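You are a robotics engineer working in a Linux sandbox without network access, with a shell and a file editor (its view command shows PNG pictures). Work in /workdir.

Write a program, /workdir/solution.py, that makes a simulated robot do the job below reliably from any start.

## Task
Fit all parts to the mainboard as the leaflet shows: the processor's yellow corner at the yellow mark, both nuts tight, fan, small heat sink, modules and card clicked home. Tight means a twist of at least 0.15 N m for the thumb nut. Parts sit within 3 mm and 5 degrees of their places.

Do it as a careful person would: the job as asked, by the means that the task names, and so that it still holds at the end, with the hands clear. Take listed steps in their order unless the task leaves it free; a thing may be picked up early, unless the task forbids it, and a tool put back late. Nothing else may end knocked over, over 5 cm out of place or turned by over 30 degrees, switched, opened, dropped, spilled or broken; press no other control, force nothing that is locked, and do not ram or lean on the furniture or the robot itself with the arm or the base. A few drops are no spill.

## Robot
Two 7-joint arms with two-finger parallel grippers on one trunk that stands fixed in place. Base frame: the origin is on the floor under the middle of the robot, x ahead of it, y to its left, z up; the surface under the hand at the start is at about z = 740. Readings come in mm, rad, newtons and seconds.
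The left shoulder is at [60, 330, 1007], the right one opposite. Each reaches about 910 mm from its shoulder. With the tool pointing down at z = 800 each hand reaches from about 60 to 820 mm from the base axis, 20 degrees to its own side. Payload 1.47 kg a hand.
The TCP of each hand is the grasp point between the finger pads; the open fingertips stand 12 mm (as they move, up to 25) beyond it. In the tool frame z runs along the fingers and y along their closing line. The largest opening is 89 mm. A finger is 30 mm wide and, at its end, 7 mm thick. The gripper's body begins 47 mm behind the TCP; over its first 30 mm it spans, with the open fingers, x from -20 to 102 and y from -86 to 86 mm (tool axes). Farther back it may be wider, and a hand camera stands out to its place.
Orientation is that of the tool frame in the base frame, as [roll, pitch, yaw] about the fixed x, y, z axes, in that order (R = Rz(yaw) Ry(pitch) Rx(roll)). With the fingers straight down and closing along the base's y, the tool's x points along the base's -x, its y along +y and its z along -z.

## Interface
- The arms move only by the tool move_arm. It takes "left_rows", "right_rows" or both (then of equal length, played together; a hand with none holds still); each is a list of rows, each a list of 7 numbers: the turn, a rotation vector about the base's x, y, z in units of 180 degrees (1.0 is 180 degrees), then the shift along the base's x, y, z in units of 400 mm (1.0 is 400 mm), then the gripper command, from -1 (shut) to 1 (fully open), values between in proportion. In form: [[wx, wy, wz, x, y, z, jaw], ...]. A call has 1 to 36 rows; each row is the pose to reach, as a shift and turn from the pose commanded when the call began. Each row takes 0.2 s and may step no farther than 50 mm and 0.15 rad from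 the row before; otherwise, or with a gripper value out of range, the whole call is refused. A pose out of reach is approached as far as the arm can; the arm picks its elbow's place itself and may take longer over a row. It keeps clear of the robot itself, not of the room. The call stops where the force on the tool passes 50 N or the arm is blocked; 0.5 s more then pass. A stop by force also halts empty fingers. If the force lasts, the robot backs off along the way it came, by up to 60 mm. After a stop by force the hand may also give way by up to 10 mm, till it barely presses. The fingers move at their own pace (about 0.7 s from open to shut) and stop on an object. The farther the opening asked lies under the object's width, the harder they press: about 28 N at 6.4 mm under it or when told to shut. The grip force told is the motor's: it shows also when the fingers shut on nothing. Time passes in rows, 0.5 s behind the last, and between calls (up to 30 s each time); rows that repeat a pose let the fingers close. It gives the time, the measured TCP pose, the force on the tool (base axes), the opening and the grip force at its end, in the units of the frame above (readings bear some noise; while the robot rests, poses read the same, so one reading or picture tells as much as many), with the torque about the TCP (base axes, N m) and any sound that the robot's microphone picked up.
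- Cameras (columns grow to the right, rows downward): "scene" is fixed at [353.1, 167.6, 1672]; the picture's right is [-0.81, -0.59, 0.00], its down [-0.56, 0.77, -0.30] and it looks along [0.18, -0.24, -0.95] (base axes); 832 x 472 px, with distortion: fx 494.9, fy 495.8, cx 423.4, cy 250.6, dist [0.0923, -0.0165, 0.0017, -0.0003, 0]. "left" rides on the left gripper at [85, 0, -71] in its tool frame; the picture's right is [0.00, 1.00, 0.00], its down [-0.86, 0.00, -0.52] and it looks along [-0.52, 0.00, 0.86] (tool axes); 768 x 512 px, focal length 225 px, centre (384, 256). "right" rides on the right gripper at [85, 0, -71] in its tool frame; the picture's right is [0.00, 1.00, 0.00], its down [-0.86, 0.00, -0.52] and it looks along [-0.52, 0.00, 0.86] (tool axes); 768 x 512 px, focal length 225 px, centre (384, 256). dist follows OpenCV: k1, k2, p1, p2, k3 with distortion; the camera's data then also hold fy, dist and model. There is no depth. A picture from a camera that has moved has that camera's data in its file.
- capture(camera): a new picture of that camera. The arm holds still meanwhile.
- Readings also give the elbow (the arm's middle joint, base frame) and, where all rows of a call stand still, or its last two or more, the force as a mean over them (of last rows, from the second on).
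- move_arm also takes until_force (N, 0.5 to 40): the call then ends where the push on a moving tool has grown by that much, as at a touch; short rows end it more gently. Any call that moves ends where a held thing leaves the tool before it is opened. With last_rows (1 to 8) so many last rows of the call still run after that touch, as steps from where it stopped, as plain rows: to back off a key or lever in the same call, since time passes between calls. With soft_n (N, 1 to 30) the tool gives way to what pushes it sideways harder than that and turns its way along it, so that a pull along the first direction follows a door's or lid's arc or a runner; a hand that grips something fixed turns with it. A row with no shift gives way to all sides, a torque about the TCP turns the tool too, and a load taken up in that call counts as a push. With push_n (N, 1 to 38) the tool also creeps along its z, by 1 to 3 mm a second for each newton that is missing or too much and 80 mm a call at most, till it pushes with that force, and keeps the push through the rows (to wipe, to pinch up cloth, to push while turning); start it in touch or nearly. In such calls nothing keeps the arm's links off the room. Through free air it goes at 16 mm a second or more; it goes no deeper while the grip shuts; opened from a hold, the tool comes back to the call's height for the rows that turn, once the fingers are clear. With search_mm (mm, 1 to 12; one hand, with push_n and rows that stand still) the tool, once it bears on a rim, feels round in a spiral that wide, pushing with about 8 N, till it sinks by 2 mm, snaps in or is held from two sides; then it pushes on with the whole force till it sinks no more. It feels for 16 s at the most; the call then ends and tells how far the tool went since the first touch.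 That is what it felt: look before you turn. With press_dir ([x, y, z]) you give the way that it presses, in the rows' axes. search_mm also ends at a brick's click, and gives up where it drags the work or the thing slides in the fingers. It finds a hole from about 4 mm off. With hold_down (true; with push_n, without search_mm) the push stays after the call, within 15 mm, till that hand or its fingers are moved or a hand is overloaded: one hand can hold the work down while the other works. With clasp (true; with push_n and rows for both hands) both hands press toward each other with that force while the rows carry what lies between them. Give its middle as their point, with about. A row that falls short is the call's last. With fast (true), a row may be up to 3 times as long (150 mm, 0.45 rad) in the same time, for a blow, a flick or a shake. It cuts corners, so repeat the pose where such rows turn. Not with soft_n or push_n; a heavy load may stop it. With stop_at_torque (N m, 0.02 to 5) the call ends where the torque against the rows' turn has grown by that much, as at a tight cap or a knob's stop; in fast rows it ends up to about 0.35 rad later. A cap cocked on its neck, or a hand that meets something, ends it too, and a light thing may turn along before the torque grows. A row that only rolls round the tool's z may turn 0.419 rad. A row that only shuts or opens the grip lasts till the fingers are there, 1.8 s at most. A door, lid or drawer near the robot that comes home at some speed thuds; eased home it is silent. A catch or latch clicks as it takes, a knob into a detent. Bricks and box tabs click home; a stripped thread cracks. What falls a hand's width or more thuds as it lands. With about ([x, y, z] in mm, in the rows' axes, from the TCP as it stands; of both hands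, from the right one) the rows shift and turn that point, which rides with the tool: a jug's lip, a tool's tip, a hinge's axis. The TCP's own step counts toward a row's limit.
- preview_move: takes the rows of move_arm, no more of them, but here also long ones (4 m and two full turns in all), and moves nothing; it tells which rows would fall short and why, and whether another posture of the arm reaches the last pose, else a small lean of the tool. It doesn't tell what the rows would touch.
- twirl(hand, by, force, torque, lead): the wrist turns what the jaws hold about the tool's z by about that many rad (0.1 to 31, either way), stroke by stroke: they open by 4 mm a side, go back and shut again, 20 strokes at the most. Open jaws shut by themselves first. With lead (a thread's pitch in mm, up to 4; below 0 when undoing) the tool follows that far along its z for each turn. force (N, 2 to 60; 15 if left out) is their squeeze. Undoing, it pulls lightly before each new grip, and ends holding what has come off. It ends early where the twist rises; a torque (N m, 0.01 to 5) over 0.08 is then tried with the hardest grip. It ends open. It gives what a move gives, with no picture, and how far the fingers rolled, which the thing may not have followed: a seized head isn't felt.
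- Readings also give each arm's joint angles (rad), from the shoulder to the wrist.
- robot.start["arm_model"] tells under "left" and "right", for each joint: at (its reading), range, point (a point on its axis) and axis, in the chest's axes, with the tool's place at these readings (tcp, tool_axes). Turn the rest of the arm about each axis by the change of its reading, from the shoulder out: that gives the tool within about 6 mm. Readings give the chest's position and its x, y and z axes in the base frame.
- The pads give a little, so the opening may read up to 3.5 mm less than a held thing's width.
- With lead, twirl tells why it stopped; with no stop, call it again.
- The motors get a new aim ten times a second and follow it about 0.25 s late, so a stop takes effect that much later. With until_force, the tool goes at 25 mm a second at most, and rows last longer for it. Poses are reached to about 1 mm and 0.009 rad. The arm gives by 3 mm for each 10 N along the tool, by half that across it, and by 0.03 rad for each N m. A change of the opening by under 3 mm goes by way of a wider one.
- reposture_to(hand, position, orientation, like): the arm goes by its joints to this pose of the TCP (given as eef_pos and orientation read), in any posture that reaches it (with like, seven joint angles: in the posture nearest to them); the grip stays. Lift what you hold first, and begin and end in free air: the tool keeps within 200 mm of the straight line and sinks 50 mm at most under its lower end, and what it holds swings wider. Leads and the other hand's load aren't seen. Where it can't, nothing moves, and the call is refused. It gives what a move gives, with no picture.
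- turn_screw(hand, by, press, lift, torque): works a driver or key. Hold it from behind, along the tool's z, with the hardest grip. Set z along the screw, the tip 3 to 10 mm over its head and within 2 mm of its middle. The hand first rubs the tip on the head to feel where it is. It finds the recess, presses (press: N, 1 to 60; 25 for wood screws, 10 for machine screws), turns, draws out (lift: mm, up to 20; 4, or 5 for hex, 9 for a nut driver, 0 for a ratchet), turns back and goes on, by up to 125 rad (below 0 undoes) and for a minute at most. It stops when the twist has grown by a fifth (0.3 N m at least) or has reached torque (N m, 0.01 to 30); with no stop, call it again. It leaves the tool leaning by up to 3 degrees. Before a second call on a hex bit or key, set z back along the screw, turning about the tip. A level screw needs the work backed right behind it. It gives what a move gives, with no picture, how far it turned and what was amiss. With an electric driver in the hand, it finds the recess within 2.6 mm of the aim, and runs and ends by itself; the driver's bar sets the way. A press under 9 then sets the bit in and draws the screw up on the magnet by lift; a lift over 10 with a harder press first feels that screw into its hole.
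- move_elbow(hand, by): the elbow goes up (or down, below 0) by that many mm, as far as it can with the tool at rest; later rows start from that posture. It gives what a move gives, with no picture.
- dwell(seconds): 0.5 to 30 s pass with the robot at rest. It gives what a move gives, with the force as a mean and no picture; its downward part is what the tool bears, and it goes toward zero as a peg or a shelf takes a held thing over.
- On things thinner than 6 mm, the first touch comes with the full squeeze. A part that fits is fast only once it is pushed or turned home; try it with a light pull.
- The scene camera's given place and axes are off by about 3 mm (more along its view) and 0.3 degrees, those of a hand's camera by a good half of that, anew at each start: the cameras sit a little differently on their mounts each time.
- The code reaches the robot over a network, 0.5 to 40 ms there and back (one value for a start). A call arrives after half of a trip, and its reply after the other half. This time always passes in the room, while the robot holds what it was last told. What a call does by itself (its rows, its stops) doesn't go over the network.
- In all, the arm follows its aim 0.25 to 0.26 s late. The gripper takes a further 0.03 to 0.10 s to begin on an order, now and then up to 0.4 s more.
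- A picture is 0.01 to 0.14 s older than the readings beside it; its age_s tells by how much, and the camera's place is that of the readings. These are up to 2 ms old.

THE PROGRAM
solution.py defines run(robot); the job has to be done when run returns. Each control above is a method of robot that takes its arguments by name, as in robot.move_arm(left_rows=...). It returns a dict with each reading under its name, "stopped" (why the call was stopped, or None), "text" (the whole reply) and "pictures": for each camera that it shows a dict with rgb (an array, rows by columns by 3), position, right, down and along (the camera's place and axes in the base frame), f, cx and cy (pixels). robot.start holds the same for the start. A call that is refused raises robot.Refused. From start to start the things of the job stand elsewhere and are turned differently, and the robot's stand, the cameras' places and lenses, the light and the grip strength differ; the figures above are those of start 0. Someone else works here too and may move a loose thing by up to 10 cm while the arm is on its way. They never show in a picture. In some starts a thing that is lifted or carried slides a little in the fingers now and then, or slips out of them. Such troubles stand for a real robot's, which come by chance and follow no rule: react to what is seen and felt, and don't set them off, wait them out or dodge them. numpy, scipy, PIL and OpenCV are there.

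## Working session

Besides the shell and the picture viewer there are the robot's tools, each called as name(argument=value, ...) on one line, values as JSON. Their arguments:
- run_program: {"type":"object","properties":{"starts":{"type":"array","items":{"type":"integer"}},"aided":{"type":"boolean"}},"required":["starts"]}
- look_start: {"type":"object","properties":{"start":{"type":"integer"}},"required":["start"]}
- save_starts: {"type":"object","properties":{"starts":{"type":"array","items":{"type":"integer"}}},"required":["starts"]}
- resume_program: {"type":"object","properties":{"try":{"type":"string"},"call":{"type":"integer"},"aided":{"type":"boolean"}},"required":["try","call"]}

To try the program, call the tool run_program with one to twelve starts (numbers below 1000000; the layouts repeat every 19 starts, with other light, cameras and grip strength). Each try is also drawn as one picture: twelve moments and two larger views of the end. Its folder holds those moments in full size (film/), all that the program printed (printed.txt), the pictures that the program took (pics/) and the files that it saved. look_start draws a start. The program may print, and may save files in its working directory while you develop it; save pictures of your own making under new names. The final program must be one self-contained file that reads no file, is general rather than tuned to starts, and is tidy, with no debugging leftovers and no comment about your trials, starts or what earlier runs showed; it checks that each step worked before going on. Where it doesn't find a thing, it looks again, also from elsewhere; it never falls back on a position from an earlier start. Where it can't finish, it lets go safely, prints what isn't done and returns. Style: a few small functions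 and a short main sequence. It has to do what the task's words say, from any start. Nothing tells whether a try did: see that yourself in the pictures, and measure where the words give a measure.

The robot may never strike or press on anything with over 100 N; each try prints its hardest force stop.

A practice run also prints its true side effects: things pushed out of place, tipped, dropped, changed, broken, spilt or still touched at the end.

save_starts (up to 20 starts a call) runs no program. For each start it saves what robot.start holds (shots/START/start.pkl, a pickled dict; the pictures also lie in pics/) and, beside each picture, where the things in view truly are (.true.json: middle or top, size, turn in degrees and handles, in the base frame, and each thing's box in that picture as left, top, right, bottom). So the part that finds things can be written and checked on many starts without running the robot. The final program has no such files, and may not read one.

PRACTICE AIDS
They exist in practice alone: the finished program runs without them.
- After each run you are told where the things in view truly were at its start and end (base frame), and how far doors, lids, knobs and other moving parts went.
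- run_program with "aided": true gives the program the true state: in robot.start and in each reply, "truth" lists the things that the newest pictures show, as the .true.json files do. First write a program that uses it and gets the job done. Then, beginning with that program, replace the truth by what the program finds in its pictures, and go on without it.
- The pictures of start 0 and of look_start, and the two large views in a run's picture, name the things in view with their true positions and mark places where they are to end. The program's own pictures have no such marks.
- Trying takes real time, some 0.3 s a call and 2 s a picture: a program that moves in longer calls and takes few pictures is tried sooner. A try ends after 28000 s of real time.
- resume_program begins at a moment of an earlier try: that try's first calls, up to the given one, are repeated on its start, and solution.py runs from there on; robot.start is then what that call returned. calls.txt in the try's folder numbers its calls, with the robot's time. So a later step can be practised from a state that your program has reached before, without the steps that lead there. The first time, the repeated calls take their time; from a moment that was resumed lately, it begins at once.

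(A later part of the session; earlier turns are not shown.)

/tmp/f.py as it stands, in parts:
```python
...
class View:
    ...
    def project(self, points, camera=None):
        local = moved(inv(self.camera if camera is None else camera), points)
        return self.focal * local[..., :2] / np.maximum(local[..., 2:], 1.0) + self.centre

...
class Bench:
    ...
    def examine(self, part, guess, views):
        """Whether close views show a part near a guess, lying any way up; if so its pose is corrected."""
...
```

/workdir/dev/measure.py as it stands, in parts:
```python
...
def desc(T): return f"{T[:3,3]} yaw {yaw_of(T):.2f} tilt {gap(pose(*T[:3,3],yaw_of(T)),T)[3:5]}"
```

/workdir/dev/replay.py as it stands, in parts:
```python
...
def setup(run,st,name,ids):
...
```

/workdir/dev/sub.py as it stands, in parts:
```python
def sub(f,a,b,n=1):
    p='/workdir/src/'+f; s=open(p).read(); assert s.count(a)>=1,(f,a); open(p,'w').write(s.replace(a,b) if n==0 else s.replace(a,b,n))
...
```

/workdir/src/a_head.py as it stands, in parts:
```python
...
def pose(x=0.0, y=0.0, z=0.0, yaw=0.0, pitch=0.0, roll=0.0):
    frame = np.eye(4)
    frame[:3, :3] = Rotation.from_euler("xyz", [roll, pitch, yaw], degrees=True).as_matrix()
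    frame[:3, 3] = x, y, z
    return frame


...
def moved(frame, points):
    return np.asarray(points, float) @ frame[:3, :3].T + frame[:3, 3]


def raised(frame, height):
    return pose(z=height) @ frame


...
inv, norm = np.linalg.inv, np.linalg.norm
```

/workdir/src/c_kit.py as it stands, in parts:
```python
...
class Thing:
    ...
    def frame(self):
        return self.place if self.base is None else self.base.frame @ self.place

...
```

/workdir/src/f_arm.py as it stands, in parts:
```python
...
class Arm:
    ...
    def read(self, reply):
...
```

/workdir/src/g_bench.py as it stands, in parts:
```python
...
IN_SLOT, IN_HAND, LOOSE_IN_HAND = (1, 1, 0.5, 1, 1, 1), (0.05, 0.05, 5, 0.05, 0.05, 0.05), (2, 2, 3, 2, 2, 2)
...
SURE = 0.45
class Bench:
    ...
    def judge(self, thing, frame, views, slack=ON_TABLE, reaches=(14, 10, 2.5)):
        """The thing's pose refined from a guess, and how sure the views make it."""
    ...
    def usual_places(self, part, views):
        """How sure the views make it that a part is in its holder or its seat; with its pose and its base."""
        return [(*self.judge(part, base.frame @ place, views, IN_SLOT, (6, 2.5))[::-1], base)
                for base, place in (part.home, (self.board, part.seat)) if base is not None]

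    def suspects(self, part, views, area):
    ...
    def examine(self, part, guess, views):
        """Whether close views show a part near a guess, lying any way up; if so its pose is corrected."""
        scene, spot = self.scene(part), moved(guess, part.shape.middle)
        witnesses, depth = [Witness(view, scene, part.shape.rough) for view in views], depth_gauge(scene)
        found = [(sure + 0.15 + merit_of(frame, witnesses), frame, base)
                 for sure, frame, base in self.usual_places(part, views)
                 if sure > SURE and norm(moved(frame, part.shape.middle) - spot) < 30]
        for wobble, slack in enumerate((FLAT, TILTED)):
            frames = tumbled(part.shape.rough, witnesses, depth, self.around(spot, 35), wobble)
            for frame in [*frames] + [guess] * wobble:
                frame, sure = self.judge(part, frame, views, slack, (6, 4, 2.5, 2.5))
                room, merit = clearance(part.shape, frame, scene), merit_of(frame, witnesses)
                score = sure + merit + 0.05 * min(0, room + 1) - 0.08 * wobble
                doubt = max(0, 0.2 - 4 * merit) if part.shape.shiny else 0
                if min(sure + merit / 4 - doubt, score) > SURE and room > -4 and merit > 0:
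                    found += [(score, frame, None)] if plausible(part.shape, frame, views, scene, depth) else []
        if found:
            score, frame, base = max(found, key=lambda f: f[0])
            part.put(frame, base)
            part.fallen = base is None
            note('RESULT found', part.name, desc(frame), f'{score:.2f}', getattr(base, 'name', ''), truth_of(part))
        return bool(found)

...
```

```bash
cd /workdir; cat src/d_fit.py src/e_tumble.py
```

```text
# ---------------------------------------------------------------- seeing

OPPONENT = np.array([[1 / 3, 1 / 3, 1 / 3], [1, -1, 0], [0.5, 0.5, -1]])
CLAW = (255, 0, 255)

Edges = collections.namedtuple("Edges", "points across change weights either_way")


def fingertip(width):
    """How far the fingertips stand beyond the TCP at an opening."""
    return 55 * math.sqrt(1 - ((width - 18) / 110) ** 2) - 30


@functools.cache
def hand_shape(width):
    """Fingers, links, body and camera in the tool frame."""
    tip, half = fingertip(width), width / 2
    solids = [box(7, 0, 30, 50, -77, -45, CLAW), box(0, 0, 50, 55, -220, -77, CLAW),
              box(84, 0, 22, 30, -110, -47, CLAW)]
    finger = [(0, 0), (7, 0), (13, -30), (0, -37)]
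    link = [(13, -30), (42, -58), (42, -90), (10, -90), (3, -37)]
    for side, outline in itertools.product((1, -1), (finger, link)):
        outline = [(side * (half + y), tip + z) for y, z in outline][::-side]
        corners, normals, edges, colour = prism(outline, -15.5, 15.5, CLAW)
        solids.append((corners[:, [2, 0, 1]], normals[:, [2, 0, 1]], edges, colour))
    return Shape(solids)


class View:
    """One picture of a hand camera, with the camera's pose and the hand that hides part of it."""

    def __init__(self, picture, arm):
        self.image = (picture["rgb"] * arm.gain).astype(np.float32)
        self.hand, self.camera = arm.frame, arm.frame @ arm.mount
        self.focal, self.centre = picture["f"], np.array([picture["cx"], picture["cy"]]) - 0.5
        self.hidden = [(hand_shape(round(arm.width)), arm.frame)]

    def clear(self):
        """For each block of 4 x 4 pixels, whether the hand leaves it free."""
        pixels = grid_over(np.array([(2, 2), self.image.shape[1::-1]]), 4)
        ranges = render(self.hidden, self.camera[:3, 3], self.rays(pixels.reshape(-1, 2)))[0]
        return np.isinf(ranges).reshape(pixels.shape[:2])

    def project(self, points, camera=None):
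        local = moved(inv(self.camera if camera is None else camera), points)
        return self.focal * local[..., :2] / np.maximum(local[..., 2:], 1.0) + self.centre

    def rays(self, pixels):
        flat = (pixels - self.centre) / self.focal
        return unit(np.c_[flat, np.ones(len(flat))]) @ self.camera[:3, :3].T

    def inside(self, pixels):
        return ((pixels > 6) & (pixels < np.array(self.image.shape[1::-1]) - 7)).all(-1)

    def sample(self, pixels):
        return cv2.remap(self.image, pixels.astype(np.float32), None, cv2.INTER_LINEAR)

    def colours(self, points):
        """The colours at a table of points in the room, and which of the points are in sight."""
        pixels = self.project(points)
        seen = self.inside(pixels)
        seen[seen] = self.clear[tuple(pixels[seen].T.astype(int) // 4)]
        return self.sample(pixels), seen


def rarity(kinds):
    """Weights that let a few samples of one kind count beside many of another."""
    _, group, counts = np.unique(np.round(kinds), axis=0, return_inverse=True, return_counts=True)
    return (counts[group] + 4.0) ** -0.5


def visible_edges(shape, frame, view, others):
    """Points on the shape's edges where the view should show a clear change of colour."""
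    ends = shape.corners[shape.edges]
    seen = view.project(moved(frame, ends))
    lengths = np.minimum(norm(seen[:, 1] - seen[:, 0], axis=1), 600)
    counts = np.round(lengths / np.clip(3.0, lengths.sum() / 3000, lengths.sum() / 150 + 0.1)).astype(int)
    edge = np.repeat(np.arange(len(ends)), counts)
    share = (np.arange(len(edge)) - np.repeat(np.cumsum(counts) - counts, counts) + 0.5) / counts[edge]
    points = ends[edge, 0] + share[:, None] * (ends[edge, 1] - ends[edge, 0])
    placed = moved(frame, points)
    pixels = view.project(placed)
    across = unit(seen[edge, 1] - seen[edge, 0]) @ [[0, 1], [-1, 0]]
    scene, eye = [(shape, frame)] + others + view.hidden, view.camera[:3, 3]
    keep = view.inside(pixels)
    keep[keep] = render(scene, eye, view.rays(pixels[keep]))[0] > norm(placed[keep] - eye, axis=1) - 0.4
    points, pixels, across, edge = points[keep], pixels[keep], across[keep], edge[keep]
    a, b, c, d = (render(scene, eye, view.rays(pixels + s * across))[1] for s in (-1.6, -0.2, 0.2, 1.6))
    change, wide = (c - b) @ OPPONENT.T, (d - a) @ OPPONENT.T
    keep = (norm(change, axis=1) > 22) & (norm(wide - change, axis=1) < 0.5 * norm(change, axis=1))
    keep &= (a[:, 1] > 0) & (d[:, 1] > 0)
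    kinds = np.c_[change / 30, abs(unit(ends[edge, 1] - ends[edge, 0]))][keep]
    return Edges(points[keep], across[keep], change[keep], rarity(kinds), shape.shiny)


def edge_evidence(view, pixels, edges, reach):
    """How strongly each expected change shows, at each half pixel across its edge."""
    _, across, change, _, either_way = edges
    steps = np.arange(-reach - 1, reach + 1.1, 0.5)
    line = pixels[:, None] + steps[:, None] * across[:, None]
    along = across[:, None] @ [[0, 1], [-1, 0]]
    profile = sum(view.sample(line + s * along) for s in (-1, 0, 1)) @ OPPONENT.T / 3
    slope = profile[:, 4:] - profile[:, :-4] + profile[:, 3:-1] - profile[:, 1:-3]
    evidence = (slope * unit(change)[:, None]).sum(2)
    evidence = np.maximum(evidence, -0.6 * either_way * evidence)
    evidence *= (evidence / (norm(slope, axis=2) + 1e-6)) ** 2
    return evidence / np.maximum(8, 0.18 * norm(change, axis=1))[:, None]


def edge_peaks(evidence, reach):
    """For each half pixel, the offset and strength (up to 1) of the edge that is nearest to it."""
    before, top, after = evidence[:, :-2], evidence[:, 1:-1], evidence[:, 2:]
    steps = np.arange(-reach + 0.5, reach, 0.5)
    offsets = steps + 0.25 * (after - before) / np.maximum(2 * top - before - after, 1e-6)
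    strength = np.minimum(top / 4, 1) * ((top >= before) & (top > after) & (top > 1))
    nearest = (strength[:, None] / (1 + np.square(steps - steps[:, None]) / 2)).argmax(2)
    return np.take_along_axis(offsets, nearest, 1), np.take_along_axis(strength, nearest, 1)


def settle(predict, edges, views, slack, reach):
    """The small step that lays predict(step) on the pictures' edges, and the share that it meets."""
    slack, start = np.array(slack, float), predict(np.zeros(len(slack)))
    offsets, strength = edge_peaks(np.vstack([edge_evidence(view, p, e, reach)
                                              for view, p, e in zip(views, start, edges)]), reach)
    start, across = np.vstack(start), np.vstack([e.across for e in edges])
    weights, rows = np.hstack([e.weights for e in edges]), np.arange(len(start))
    slopes = np.array([((np.vstack(predict(d)) - start) * across).sum(1) / 0.05
                       for d in 0.05 * np.eye(len(slack))]).T

    def misses(steps):
        shifts = steps @ slopes.T
        cells = np.clip(np.round(2 * (shifts + reach) - 1).astype(int), 0, offsets.shape[1] - 1)
        return offsets[rows, cells] - shifts, strength[rows, cells]

    steps, dice = np.zeros((1, len(slack))), np.random.default_rng(0)
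    spread = np.minimum(slack, reach / np.maximum(abs(slopes).max(0), 1e-6))
    scans = np.vstack([share * np.diag(spread) for share in np.linspace(-1, 1, 41)])
    for blur in (2.0, 1.4, 1.0) if reach > 3 else ():
        scatter = spread * dice.normal(0, 0.4, (600, len(slack)))
        steps = np.vstack([steps, steps[0] + scans, dice.choice(steps, len(scatter)) + scatter])
        miss, strong = misses(steps)
        merit = strong / (1 + np.square(miss / blur)) @ weights / weights.sum()
        steps, spread = steps[np.argsort(0.02 * np.square(steps / slack).sum(1) - merit)[:25]], spread / 2.5
    step = steps[0]
    for scale in np.geomspace(1.5, 0.4, 8):
        miss, strong = misses(step)
        weight = weights / weights.mean() * (strong > 0) / (1 + np.square(miss / scale)) ** 2
        stiffness = slopes.T @ (slopes * weight[:, None]) + np.diag(2 / np.square(slack))
        step = np.linalg.solve(stiffness, slopes.T @ (weight * (miss + slopes @ step)))
    return step, ((strong > 0) & (abs(miss) < 1)) @ weights / weights.sum()


ON_TABLE = (8, 8, 0.001, 0.001, 0.001, 8)


def fit(shape, frame, views, others=(), slack=ON_TABLE, reaches=(14, 10, 2.5)):
    """The shape's pose refined on the views, and the share of its edges that they confirm."""
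    score = 0.0
    for reach in reaches:
        edges = [visible_edges(shape, frame, view, list(others)) for view in views]
        used = [(view, e) for view, e in zip(views, edges) if len(e.points) >= 8]
        if not used:
            return frame, 0.0
        step, score = settle(lambda s: [v.project(moved(frame @ nudge(s), e.points)) for v, e in used],
                             [e for _, e in used], [v for v, _ in used], slack, reach)
        frame = frame @ nudge(step)
    return frame, score


# ---------------------------------------------------------------- finding what has fallen

TURNS = Rotation.create_group("O").as_matrix()
ROUNDS = (80, 150, (6, 5, 4, 3, 3)), (30, 300, (4, 3, 2, 2, 1.5)), (12, 900, (2, 1.5, 1, 1, 0.7, 0.5))


@functools.cache
def skin(shape):
    """Points spread over the outside of a shape, about its middle; and their faces."""
    dice, points, faces = np.random.default_rng(0), [], []
    for eye in 1e3 * unit(dice.normal(size=(200, 3))):
        rays = unit(shape.middle + dice.uniform(-0.5, 0.5, (400, 3)) * np.ptp(shape.corners) - eye)
        ranges, face = shape.cast(np.eye(4), eye, rays)
        hit = np.isfinite(ranges)
        points, faces = points + [eye + rays[hit] * ranges[hit, None]], faces + [face[hit]]
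    order = dice.permutation(sum(map(len, faces)))
    return (np.vstack(points) - shape.middle)[order].astype(np.float32), np.hstack(faces)[order]


def usualness(image, plain):
    """How well a scene, rendered at half size and then lit like the picture, explains each pixel."""
    small, lit = cv2.pyrDown(image), plain.copy()
    for colour in (GREY, GREEN, BLACK, WHITE):
        here = (plain == colour).all(-1)
        trust = np.zeros(here.shape, np.float32)
        for _ in range(4):
            trust[here] = match(tones(small[here]), tones(lit[here])) ** 2 + 1e-3
            lit[here] = cv2.blur(trust[..., None] * small, (21, 21))[here] / cv2.blur(trust, (21, 21))[here, None]
    seen, lit = tones(image), tones(lit).repeat(2, 0).repeat(2, 1)
    errors = np.min([np.square(seen - np.roll(lit, shift, (0, 1))) @ np.ones(3, np.float32)
                     for shift in itertools.product((-2, 0, 2), repeat=2)], 0)
    return 0.8 * np.exp(-12 * errors) + 0.6 * np.exp(-0.7 * errors)


def likelihoods(image, palette):
    """How well each colour, in shade, light or glare, explains each pixel.  Fins are told by their grain too."""
    seen, blurred = tones(image), tones(cv2.blur(image, (5, 5)))
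    grain = cv2.blur(abs(cv2.Laplacian(cv2.GaussianBlur(seen[..., 0], (0, 0), 0.8), -1)), (3, 3))
    grain = 1 - np.exp(-np.square(grain / 0.05))
    ribbed = blurred, 0.3 + 2 * cv2.blur(grain, (7, 7)) ** 2
    textures = {SKY: (seen, 1 - 0.7 * grain), BLUE: ribbed, FINS: ribbed}
    fields = []
    for colour in palette.astype(np.float32):
        pixels, texture = textures.get(tuple(colour), (seen, 1))
        fields.append(texture * np.max([share * match(pixels, tones(light * colour + glare))
                                        for light, glare, share in ((0.85, 0, 1), (0.6, 0, 0.7), (0.85, 50, 0.7))], 0))
    return np.array(fields, np.float32)


def stripes(view):
    """For each pixel, the normal of the plane in which the camera sees stripes run; and how plain they are."""
    level = np.log(view.image.mean(2) + 30)
    slope = cv2.Scharr(level, -1, 1, 0) + 1j * cv2.Scharr(level, -1, 0, 1)
    doubled = gaussian_filter(slope ** 2 / (abs(slope) ** 2 + 1), 3.5)
    across = np.exp(0.5j * np.angle(doubled))
    row, column = np.indices(level.shape)
    lever = (across.real * (view.centre[0] - column) + across.imag * (view.centre[1] - row)) / view.focal
    return unit(np.dstack([across.real, across.imag, lever])).astype(np.float32), abs(doubled).astype(np.float32) ** 2


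class Witness:
    """For each pixel of a view: how much better each colour of a shape explains it than the known scene does."""

    def __init__(self, view, scene, shape):
        self.view, self.shape, size = view, shape, np.array(view.image.shape[:2]) // 2
        eye, rays = view.camera[:3, 3], view.rays(2 * np.indices(size)[::-1].reshape(2, -1).T + 0.5)
        ranges, plain = render(scene + view.hidden, eye, rays)
        self.spots = eye + rays * np.minimum(ranges, (TABLE_Z - eye[2]) / np.minimum(rays[:, 2], -0.01))[:, None]
        self.ranges, plain = ranges.reshape(size), plain.reshape(*size, 3).astype(np.float32)
        self.free = cv2.erode((plain[..., 1] > 0).astype(np.uint8), np.ones((5, 5)), borderValue=0)
        palette, self.kinds = np.unique(shape.colours, axis=0, return_inverse=True)
        likely, usual = likelihoods(view.image, palette) + 0.05, usualness(view.image, plain) + 0.05
        self.fields = np.log(likely / usual)
        self.finned = (shape.colours == FINS).all(1)
        self.stripes = stripes(view) if self.finned.any() else None
        if shape.shiny:
            self.fields = np.maximum(self.fields, np.minimum(self.fields + 0.7, 0))
            self.fields -= 1.5 * cv2.blur(np.maximum(self.fields[0], 0), (81, 81))

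    def odd_spots(self, area, dice):
        """Places in an area where the view shows the shape's colours but should not."""
        odds = cv2.blur(np.maximum(self.fields.max(0)[::2, ::2], 0) * self.free, (5, 5)).ravel().astype(float) ** 2
        odds = odds * ((self.spots[:, :2] > area[0]) & (self.spots[:, :2] < area[1])).all(1) + 1e-9
        return self.spots[dice.choice(len(odds), 5000, p=odds / odds.sum())]

    def dismiss(self, spot):
        """Stops speaking for a place where the shape turned out not to be."""
        pixels = np.indices(self.free.shape)[::-1].transpose(1, 2, 0) * 2
        radius = 25 * self.view.focal / norm(spot - self.view.camera[:3, 3])
        self.free[norm(pixels - self.view.project(spot), axis=-1) < radius] = 0

    def support(self, turns, middles, detail):
        """How strongly the view speaks for each of many poses of the shape.  Shiny sides only mirror the ground."""
        points, faces = (values[:detail] for values in skin(self.shape))
        camera, normals = self.view.camera, self.shape.normals[faces].astype(np.float32)
        telling = np.clip(2 * turns[:, 2] @ normals.T - 0.3, 0, 1) if self.shape.shiny else 1
        turns = (camera[:3, :3].T @ turns).astype(np.float32)
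        local = turns @ points.T + moved(inv(camera), middles)[..., None].astype(np.float32)
        ranges = norm(local, axis=1)
        facing = telling * np.maximum(-(turns @ normals.T * local).sum(1) / ranges, 0)
        column, row = (np.clip(self.view.focal * local[:, k] / np.maximum(local[:, 2], 1) + self.view.centre[k] + 0.5,
                               0, self.fields.shape[2 - k] - 1).astype(int) for k in (0, 1))
        coarse = row // 2, column // 2
        odds = self.fields[self.kinds[faces], row, column]
        if self.stripes:
            planes, plainness = (values[row, column] for values in self.stripes)
            askew = np.square((planes * (np.cross(normals, (1, 0, 0)) @ turns.swapaxes(1, 2))).sum(2))
            odds += self.finned[faces] * plainness * (4 / (1 + 100 * askew) - 1)
        odds = np.where(ranges < self.ranges[coarse] + 3, odds, -0.4)
        return np.where(self.free[coarse], odds * facing, -0.2 * facing).mean(1)


def tumbled(shape, witnesses, depth, area, wobble=1):
    """The likeliest poses of a shape that lies any way up in an area; flat if wobble is 0."""
    dice, corners, size = np.random.default_rng(len(witnesses)), shape.corners - shape.middle, shape.high - shape.low
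    corners = np.vstack([corners[ConvexHull(corners).vertices], skin(shape)[0][:40]])

    def merits(turns, middles, detail):
        middles[:, :2] = np.clip(middles[:, :2], *area)
        sunk = depth(corners @ turns.swapaxes(1, 2) + middles[:, None]).max(1)
        middles[:, 2] += sunk - np.clip(sunk, -0.5 - 2.5 * wobble, 0.5)
        return sum(witness.support(turns, middles, detail) for witness in witnesses) / len(witnesses)

    def scatter(count, spread):
        return Rotation.from_rotvec(dice.normal(size=(count, 3)) * spread).as_matrix()

    def survivors(turns, middles, scores, count):
        """The best poses that lie apart, and the very best turned over in the ways that fill the same room."""
        chosen = []
        while len(chosen) < count and scores.max() > -np.inf:
            chosen.append(scores.argmax())
            offsets = (turns - turns[chosen[-1]]) * size / 2, (middles - middles[chosen[-1]])[..., None]
            scores = np.where(norm(np.concatenate(offsets, 2), axis=(1, 2)) < 10, -np.inf, scores)
        flips = turns[chosen[0]] @ TURNS[(abs(abs(TURNS) @ size - size) < 10).all(1)]
        return np.vstack([turns[chosen], flips]), middles[chosen + chosen[:1] * len(flips)]

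    middles = np.vstack([witness.odd_spots(area, dice) for witness in witnesses])
    count = len(middles)
    turns = scatter(count, (0, 0, 9)) @ scatter(count, wobble * dice.choice([0.02, 0.4], (count, 1)))
    turns = turns @ dice.choice(TURNS, count)
    middles -= (turns @ dice.choice(skin(shape)[0], count)[..., None])[..., 0] * (1, 1, 0)
    middles[:, 2] -= (turns[:, 2] @ corners.T).min(1)
    scores = merits(turns, middles, 100)
    for count, detail, spreads in ROUNDS:
        turns, middles = survivors(turns, middles, scores, count)
        for spread in spreads:
            steps = spread * np.tile(np.linspace(0, 1, 40) ** 0.7, len(turns))[:, None]
            swings = np.maximum(wobble, abs(turns[:, 2])) * 2 / np.hypot(np.roll(size, 1), np.roll(size, 2))
            turns = turns.repeat(40, 0) @ scatter(len(steps), steps * swings.repeat(40, 0))
            middles = middles.repeat(40, 0) + steps * dice.normal(size=(len(steps), 3))
            scores = merits(turns, middles, detail)
            best = scores.reshape(-1, 40).argmax(1) + np.arange(0, len(steps), 40)
            turns, middles, scores = turns[best], middles[best], scores[best]
    turns, middles = survivors(turns, middles, merits(turns, middles, 4000), 3)
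    frames = np.tile(np.eye(4), (len(turns), 1, 1))
    frames[:, :3, :3], frames[:, :3, 3] = turns, middles - turns @ shape.middle
    return frames


def merit_of(frame, witnesses):
    return np.mean([w.support(frame[None, :3, :3], moved(frame, w.shape.middle[None]), 4000) for w in witnesses])


def plausible(shape, frame, views, scene, depth):
    """Whether a shape in a pose rests on something, stays above the table and shows enough of its edges."""
    points = moved(frame, skin(shape)[0][:1000] + shape.middle)
    shown = sum(len(visible_edges(shape, frame, view, scene).points) for view in views)
    return depth(points).max() > -7 and points[:, 2].min() > TABLE_Z - 3.3 and shown > 60
```

```bash
cd /workdir; export OMP_NUM_THREADS=1; cp -r src /tmp/src_before_030; python3 - <<'E'
exec(open('dev/sub.py').read())
sub('g_bench.py','''        """How sure the views make it that a part is in its holder or its seat; with its pose and its base."""
        return [(*self.judge(part, base.frame @ place, views, IN_SLOT, (6, 2.5))[::-1], base)
                for base, place in (part.home, (self.board, part.seat)) if base is not None]
''','''        """How sure the views make it that a part is in its holder or at its seat; with its pose and its base."""
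        seats = [(self.board, raised(part.seat, height)) for height in ((0, 5) if part.fastening == "click" else (0,))]
        return [(*self.judge(part, base.frame @ place, views, IN_SLOT, (6, 2.5))[::-1], base)
                for base, place in (part.home, *seats) if base is not None]
''')
E
head -c 600 dev/off.py; timeout 500 python3 dev/replay.py 29 224 fan close
```

```text
import sys,glob,pickle,time,types; sys.path.insert(0,'/workdir/dev')
for _f in sorted(glob.glob('/workdir/src/[a-z]_*.py')): exec(compile(open(_f).read(),_f,'exec'))
from PIL import Image
from geo import tile,gam
np.set_printoptions(precision=2,suppress=True,linewidth=190)
def note(*a): print(' ',*a)
def desc(T): return f"{T[:3,3].round(1)} yaw {yaw_of(T):.1f} tilt {gap(pose(*T[:3,3],yaw_of(T)),T)[3:5].round(1)}"
def loadv(f,gain=None,mount=None):
    d=pickle.load(open(f,'rb')); p=dict(rgb=cv2.imdecode(d['jpg'],1),f=d['f'],cx=d['cx'],cy=d['cy'])
    a=types.SimpleNamespace(frame=d['frame'],mo224 v62 fan [569. -35. 805.] d3 none 13s
224 v69 fan [569. -35. 805.] d2 none 14s
224 v72 fan [569. -35. 805.] d3 none 13s
224 v75 fan [569. -35. 805.] d19 none 15s
224 v78 fan [569. -35. 805.] d16 none 15s
224 v85 fan [569. -35. 805.] d2 none 14s
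224 v88 fan [569. -35. 805.] d3 none 16s
224 v95 fan [567. -35. 805.] d4 none 16s
224 v98 fan [567. -35. 805.] d4 -> 0.59  err [  1.4  -6.8 -22.3] t176 14s
224 v101 fan [567. -35. 805.] d15 none 13s
224 v104 fan [567. -35. 805.] d19 none 14s
224 v111 fan [567. -35. 805.] d4 none 14s
224 v114 fan [567. -35. 805.] d5 none 12s
224 v117 fan [567. -35. 805.] d16 none 12s
224 v120 fan [567. -35. 805.] d16 none 11s
224 v127 fan [567. -35. 805.] d2 none 12s
224 v130 fan [567. -35. 805.] d6 none 13s
224 v133 fan [567. -35. 805.] d224 none 9s
224 v136 fan [567. -35. 805.] d4 none 12s
224 v143 fan [567. -35. 805.] d2 none 13s
224 v146 fan [567. -35. 805.] d259 none 8s
224 v149 fan [567. -35. 805.] d3 none 15s
224 v156 fan [567. -35. 805.] d6 none 14s
224 v159 fan [567. -35. 805.] d299 none 11s
224 v162 fan [567. -35. 805.] d13 none 12s
```

```bash
cd /workdir; export OMP_NUM_THREADS=1; cat > /tmp/t1.py <<'E'
__name__='x'
exec(open('/workdir/dev/replay.py').read())
b,part,vs,t=setup(29,224,'fan',[62,63,64])
print(t, desc(b.board.frame@part.seat))
def note(*a): print(*a)
b.examine(part,pose(569,-35,750)@pose(*-part.shape.middle),vs)
ims=[]
for v in vs:
    c=v.project(np.array(t['centre'])).astype(int)
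    im=np.clip(v.image,0,255).astype(np.uint8)
    im=cv2.copyMakeBorder(im,100,100,100,100,0)[c[1]+20:c[1]+180,c[0]+20:c[0]+180]
    ims.append(cv2.resize(im,None,fx=3,fy=3,interpolation=cv2.INTER_CUBIC))
Image.fromarray(np.hstack(ims)).save('/tmp/o.png')
E
python3 /tmp/t1.py
```

```text
{'name': 'processor fan', 'centre': [569.0, -35.0, 805.0], 'size': [50.0, 50.0, 15.0], 'yaw': 94.0, 'tilt': 1, 'foot_top_z': [797.0, 813.0]} [569.5 -37.8 791.5] yaw -86.5 tilt [0. 0.]
judge fan [570.4 -38.3 791.7] yaw -86.2 tilt [-0.  0.] moved [ 0.5  0.8  0.2 -0.   0.   0.3] edges 0.26 like 0.54
judge fan [568.8 -34.8 797.2] yaw -86.2 tilt [-0.3 -0.3] moved [-3.  -0.5  0.7 -0.3 -0.3  0.2] edges 0.76 like 0.64
judge fan [569.3 -40.8 789.4] yaw 92.1 tilt [  0. 180.] moved [-0.1  1.9  0.  -0.  -0.   1.1] edges 0.38 like 0.52
judge fan [568.3 -48.2 806.9] yaw 118.8 tilt [ -0. 180.] moved [-2.8  2.  -0.   0.  -0.   2.8] edges 0.25 like 0.51
judge fan [572.1 -52.8 805.1] yaw -64.4 tilt [   0. -180.] moved [-0.8  1.9  0.1 -0.   0.  -0.2] edges 0.19 like 0.50
judge fan [569.5 -40.7 774.3] yaw -87.6 tilt [-0. -0.] moved [-0.1 -1.7 -0.  -0.  -0.  -0.7] edges 0.32 like 0.44
judge fan [569.5 -40.7 774.3] yaw 92.5 tilt [0. 0.] moved [ 0.2  1.7 -0.   0.   0.  -0.6] edges 0.32 like 0.45
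judge fan [570.7 -43.8 789.4] yaw -82.2 tilt [ -0. 180.] moved [-3.  -0.7  0.   0.  -0.  -4.6] edges 0.20 like 0.52
judge fan [569.3 -40.8 789.4] yaw 92.1 tilt [  0. 180.] moved [-0.1  1.9  0.  -0.  -0.   1.1] edges 0.38 like 0.52
judge fan [569.3 -40.8 789.4] yaw 2.1 tilt [   0. -180.] moved [ 1.9  0.1  0.  -0.   0.   1.1] edges 0.42 like 0.52
judge fan [570.5 -44.  789.4] yaw -170.2 tilt [  0. 180.] moved [-0.9  3.3  0.  -0.  -0.  -6.6] edges 0.25 like 0.51
judge fan [571.1 -43.2 774.3] yaw -173.7 tilt [-0. -0.] moved [ 0.2  2.4  0.  -0.  -0.   3.1] edges 0.18 like 0.44
judge fan [569.5 -40.7 774.3] yaw 2.5 tilt [-0.  0.] moved [-1.7  0.1 -0.  -0.   0.  -0.7] edges 0.32 like 0.44
judge fan [570.5 -40.8 793. ] yaw 93.9 tilt [  -0.1 -178.5] moved [ 0.4  1.1 -1.8  2.3  2.5  2.2] edges 0.28 like 0.50
judge fan [572.8 -35.8 790.6] yaw -79.2 tilt [  -0.  -178.9] moved [-0.4 -0.3  0.3  1.4  2.7 -2.7] edges 0.22 like 0.53
judge fan [575.  -36.6 790.7] yaw -176.7 tilt [ -0.  179.4] moved [ 0.  -2.8  0.7  1.6  1.6  2.1] edges 0.25 like 0.53
judge fan [571.3 -41.1 777.6] yaw -83.7 tilt [ 3.2 -4.3] moved [ 1.1 -1.1  1.5  0.5 -5.3  0.2] edges 0.16 like 0.44
judge fan [571.5 -41.1 777.5] yaw 96.2 tilt [-3.7  4.8] moved [-1.1  0.9  1.3 -1.1  5.7  0.1] edges 0.17 like 0.44
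judge fan [571.  -40.9 793.4] yaw -85.1 tilt [ -0.  175.6] moved [-0.6 -0.6 -2.2  2.9 -5.3  1.1] edges 0.29 like 0.49
judge fan [570.5 -40.8 793. ] yaw 93.9 tilt [  -0.1 -178.5] moved [ 0.4  1.1 -1.8  2.3  2.5  2.2] edges 0.28 like 0.50
judge fan [571.2 -41.1 793.6] yaw 4.8 tilt [  -0.  -179.1] moved [ 0.4 -0.8 -2.4  4.7  3.5  1.2] edges 0.26 like 0.49
judge fan [571.2 -41.1 793.6] yaw -175.2 tilt [  0.  179.1] moved [-0.4  0.8 -2.4 -4.7 -3.5  1.2] edges 0.27 like 0.49
judge fan [571.2 -41.2 777.7] yaw -173.9 tilt [4.6 3. ] moved [1.1 1.1 1.5 5.5 0.3 0.3] edges 0.16 like 0.44
judge fan [571.7 -41.2 777.9] yaw 5.2 tilt [-3.8 -4.3] moved [-0.7 -1.2  1.7 -4.8 -1.6 -0.6] edges 0.15 like 0.44
judge fan [569.  -35.  742.4] yaw -0.0 tilt [0. 0.] moved [0. 0. 0. 0. 0. 0.] edges 0.00 like 0.25
RESULT found fan [569.3 -40.8 789.4] yaw 2.1 tilt [   0. -180.] 0.57  
```

View /tmp/o.png

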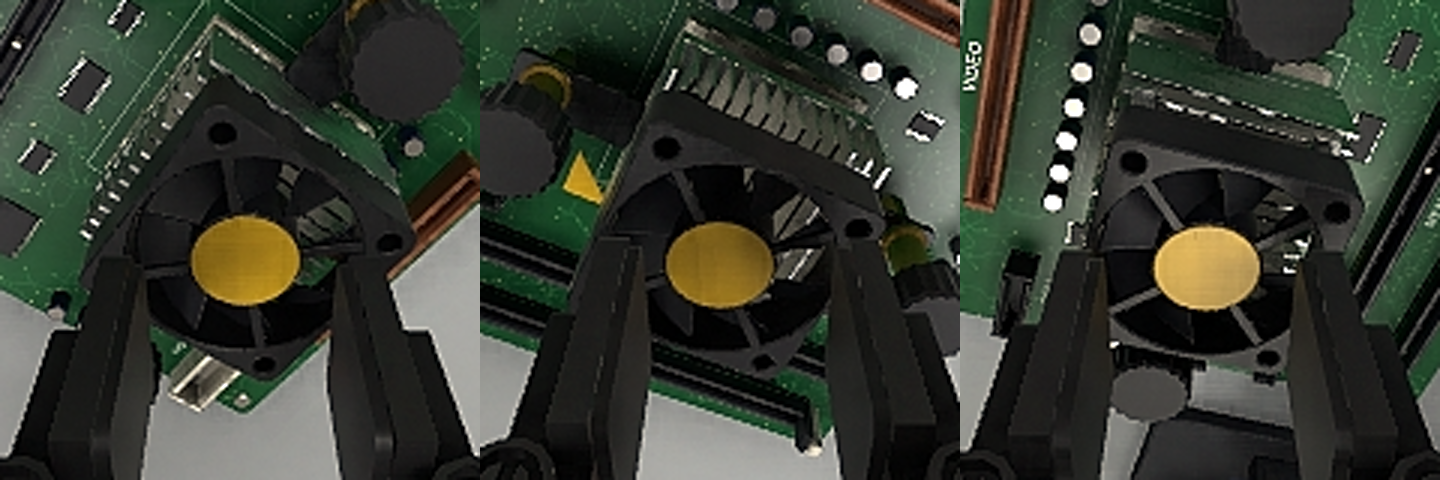

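```bash
cd /workdir; export OMP_NUM_THREADS=1; python3 - <<'E'
exec(open('dev/sub.py').read())
sub('g_bench.py','if sure > SURE and norm(moved(frame, part.shape.middle) - spot) < 30]','if sure > SURE and norm((moved(frame, part.shape.middle) - spot)[:2]) < 30]')
E
timeout 500 python3 dev/replay.py 29 224 fan close 62,69,98; timeout 400 python3 dev/replay.py 29 218,219,220,221,222,225 fan close; grep -n -E 'RESULT|=====' runs/029_start221/log.txt | grep -i fan | cut -c1-170
```

```text
224 v62 fan [569. -35. 805.] d3 -> 1.17 mainboard err [-0.2  0.2 -0.2] t0 16s
224 v69 fan [569. -35. 805.] d2 -> 1.11 mainboard err [ 0.2  0.1 -0.5] t0 14s
224 v98 fan [567. -35. 805.] d4 -> 1.32 mainboard err [ 0.6 -0.3 -0.1] t0 15s
218 v61 fan [640.  24. 800.] d1 -> 1.39 mainboard err [-0.4 -0.5  0.6] t1 17s
219 v75 fan [697. 153. 756.] d1 -> 1.31  err [0.3 0.1 0.1] t21 11s
219 v82 fan [727. 143. 747.] d1 -> 1.52  err [-0.2  0.4  0.7] t0 12s
220 v73 fan [732. 116. 747.] d11 -> 1.54  err [-0.3  0.2  0.3] t0 10s
221 v53 fan [680. 157. 747.] d1 -> 1.39  err [-0.2  0.1  1. ] t0 10s
221 v60 fan [674. 146. 747.] d0 -> 1.43  err [0.1 0.3 0.8] t0 9s
221 v72 fan [730. 193. 747.] d14 -> 1.45  err [ 0.1 -0.   0.9] t0 9s
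221 v84 fan [730. 192. 747.] d13 -> 1.47  err [-0.4  0.1  0.9] t0 11s
222 v65 fan [715.   0. 747.] d4 -> 1.34  err [ 0.3 -0.4  0.6] t180 13s
225 v98 fan [643.  31. 787.] d1 -> 0.70  err [0.2 0.7 0.2] t61 15s
525:  ===== fan
537:  RESULT lost the fingers missed the fan
576:  RESULT found fan [679.8 157.1 740.4] yaw 155.6 tilt [0. 0.] 1.39  truth-est [ 0.2 -0.1 -0.9] yaw 155.0 tilt 0
577:  ===== fan
588:  RESULT induced fan 2 10
591:  RESULT lost the fan slipped out of the fingers
638:  RESULT found fan [674.1 146.3 740.3] yaw 67.8 tilt [ 0. -0.] 1.43  truth-est [-0.1 -0.3 -0.8] yaw 158.0 tilt 0
639:  ===== fan
672:  RESULT insert fan [ 0.6 -0.3 -0.1] False
676:  RESULT insert fan [-4.2 -6.5 -3.6] False
702:  RESULT insert fan [-0.1 -0.1 -3.6] False
708:  RESULT insert fan [-11.    1.1  -3.7] False
728:  RESULT insert fan [2.7 0.2 1.9] False
733:  RESULT insert fan [-7.9 -3.8  1. ] False
758:  RESULT insert fan [ 1.7 -0.   6. ] False
763:  RESULT insert fan [-3.1 -8.2  4.4] False
774:  RESULT lost the fan did not go in
812:  RESULT found fan [730.1 193.  740.3] yaw 168.5 tilt [-0.  0.] 1.45  truth-est [-0.1  0.  -0.9] yaw 168.0 tilt 0
813:  ===== fan
848:  RESULT insert fan [-0.7 -0.1 -1.6] False
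852:  RESULT insert fan [-3.1 -2.4 -3. ] False
857:  RESULT insert fan [-4.2  2.4 -3. ] False
892:  RESULT insert fan [ 1.3  0.4 -2.6] False
900:  RESULT insert fan [-3.  -4.9 -3. ] False
926:  RESULT insert fan [ 1.5  0.6 -2.6] False
930:  RESULT insert fan [-4.4  2.3 -3. ] False
957:  RESULT insert fan [-0.6 -0.8 -2.8] False
963:  RESULT insert fan [-4.8  0.7 -2.7] False
972:  RESULT lost the fan did not go in
1010:  RESULT found fan [729.6 192.1 740.4] yaw 168.2 tilt [0. 0.] 1.47  truth-est [ 0.4 -0.1 -0.9] yaw -102.0 tilt 0
1011:  ===== fan
1059:  RESULT insert fan [ 0.3  0.5 -3.7] True
```

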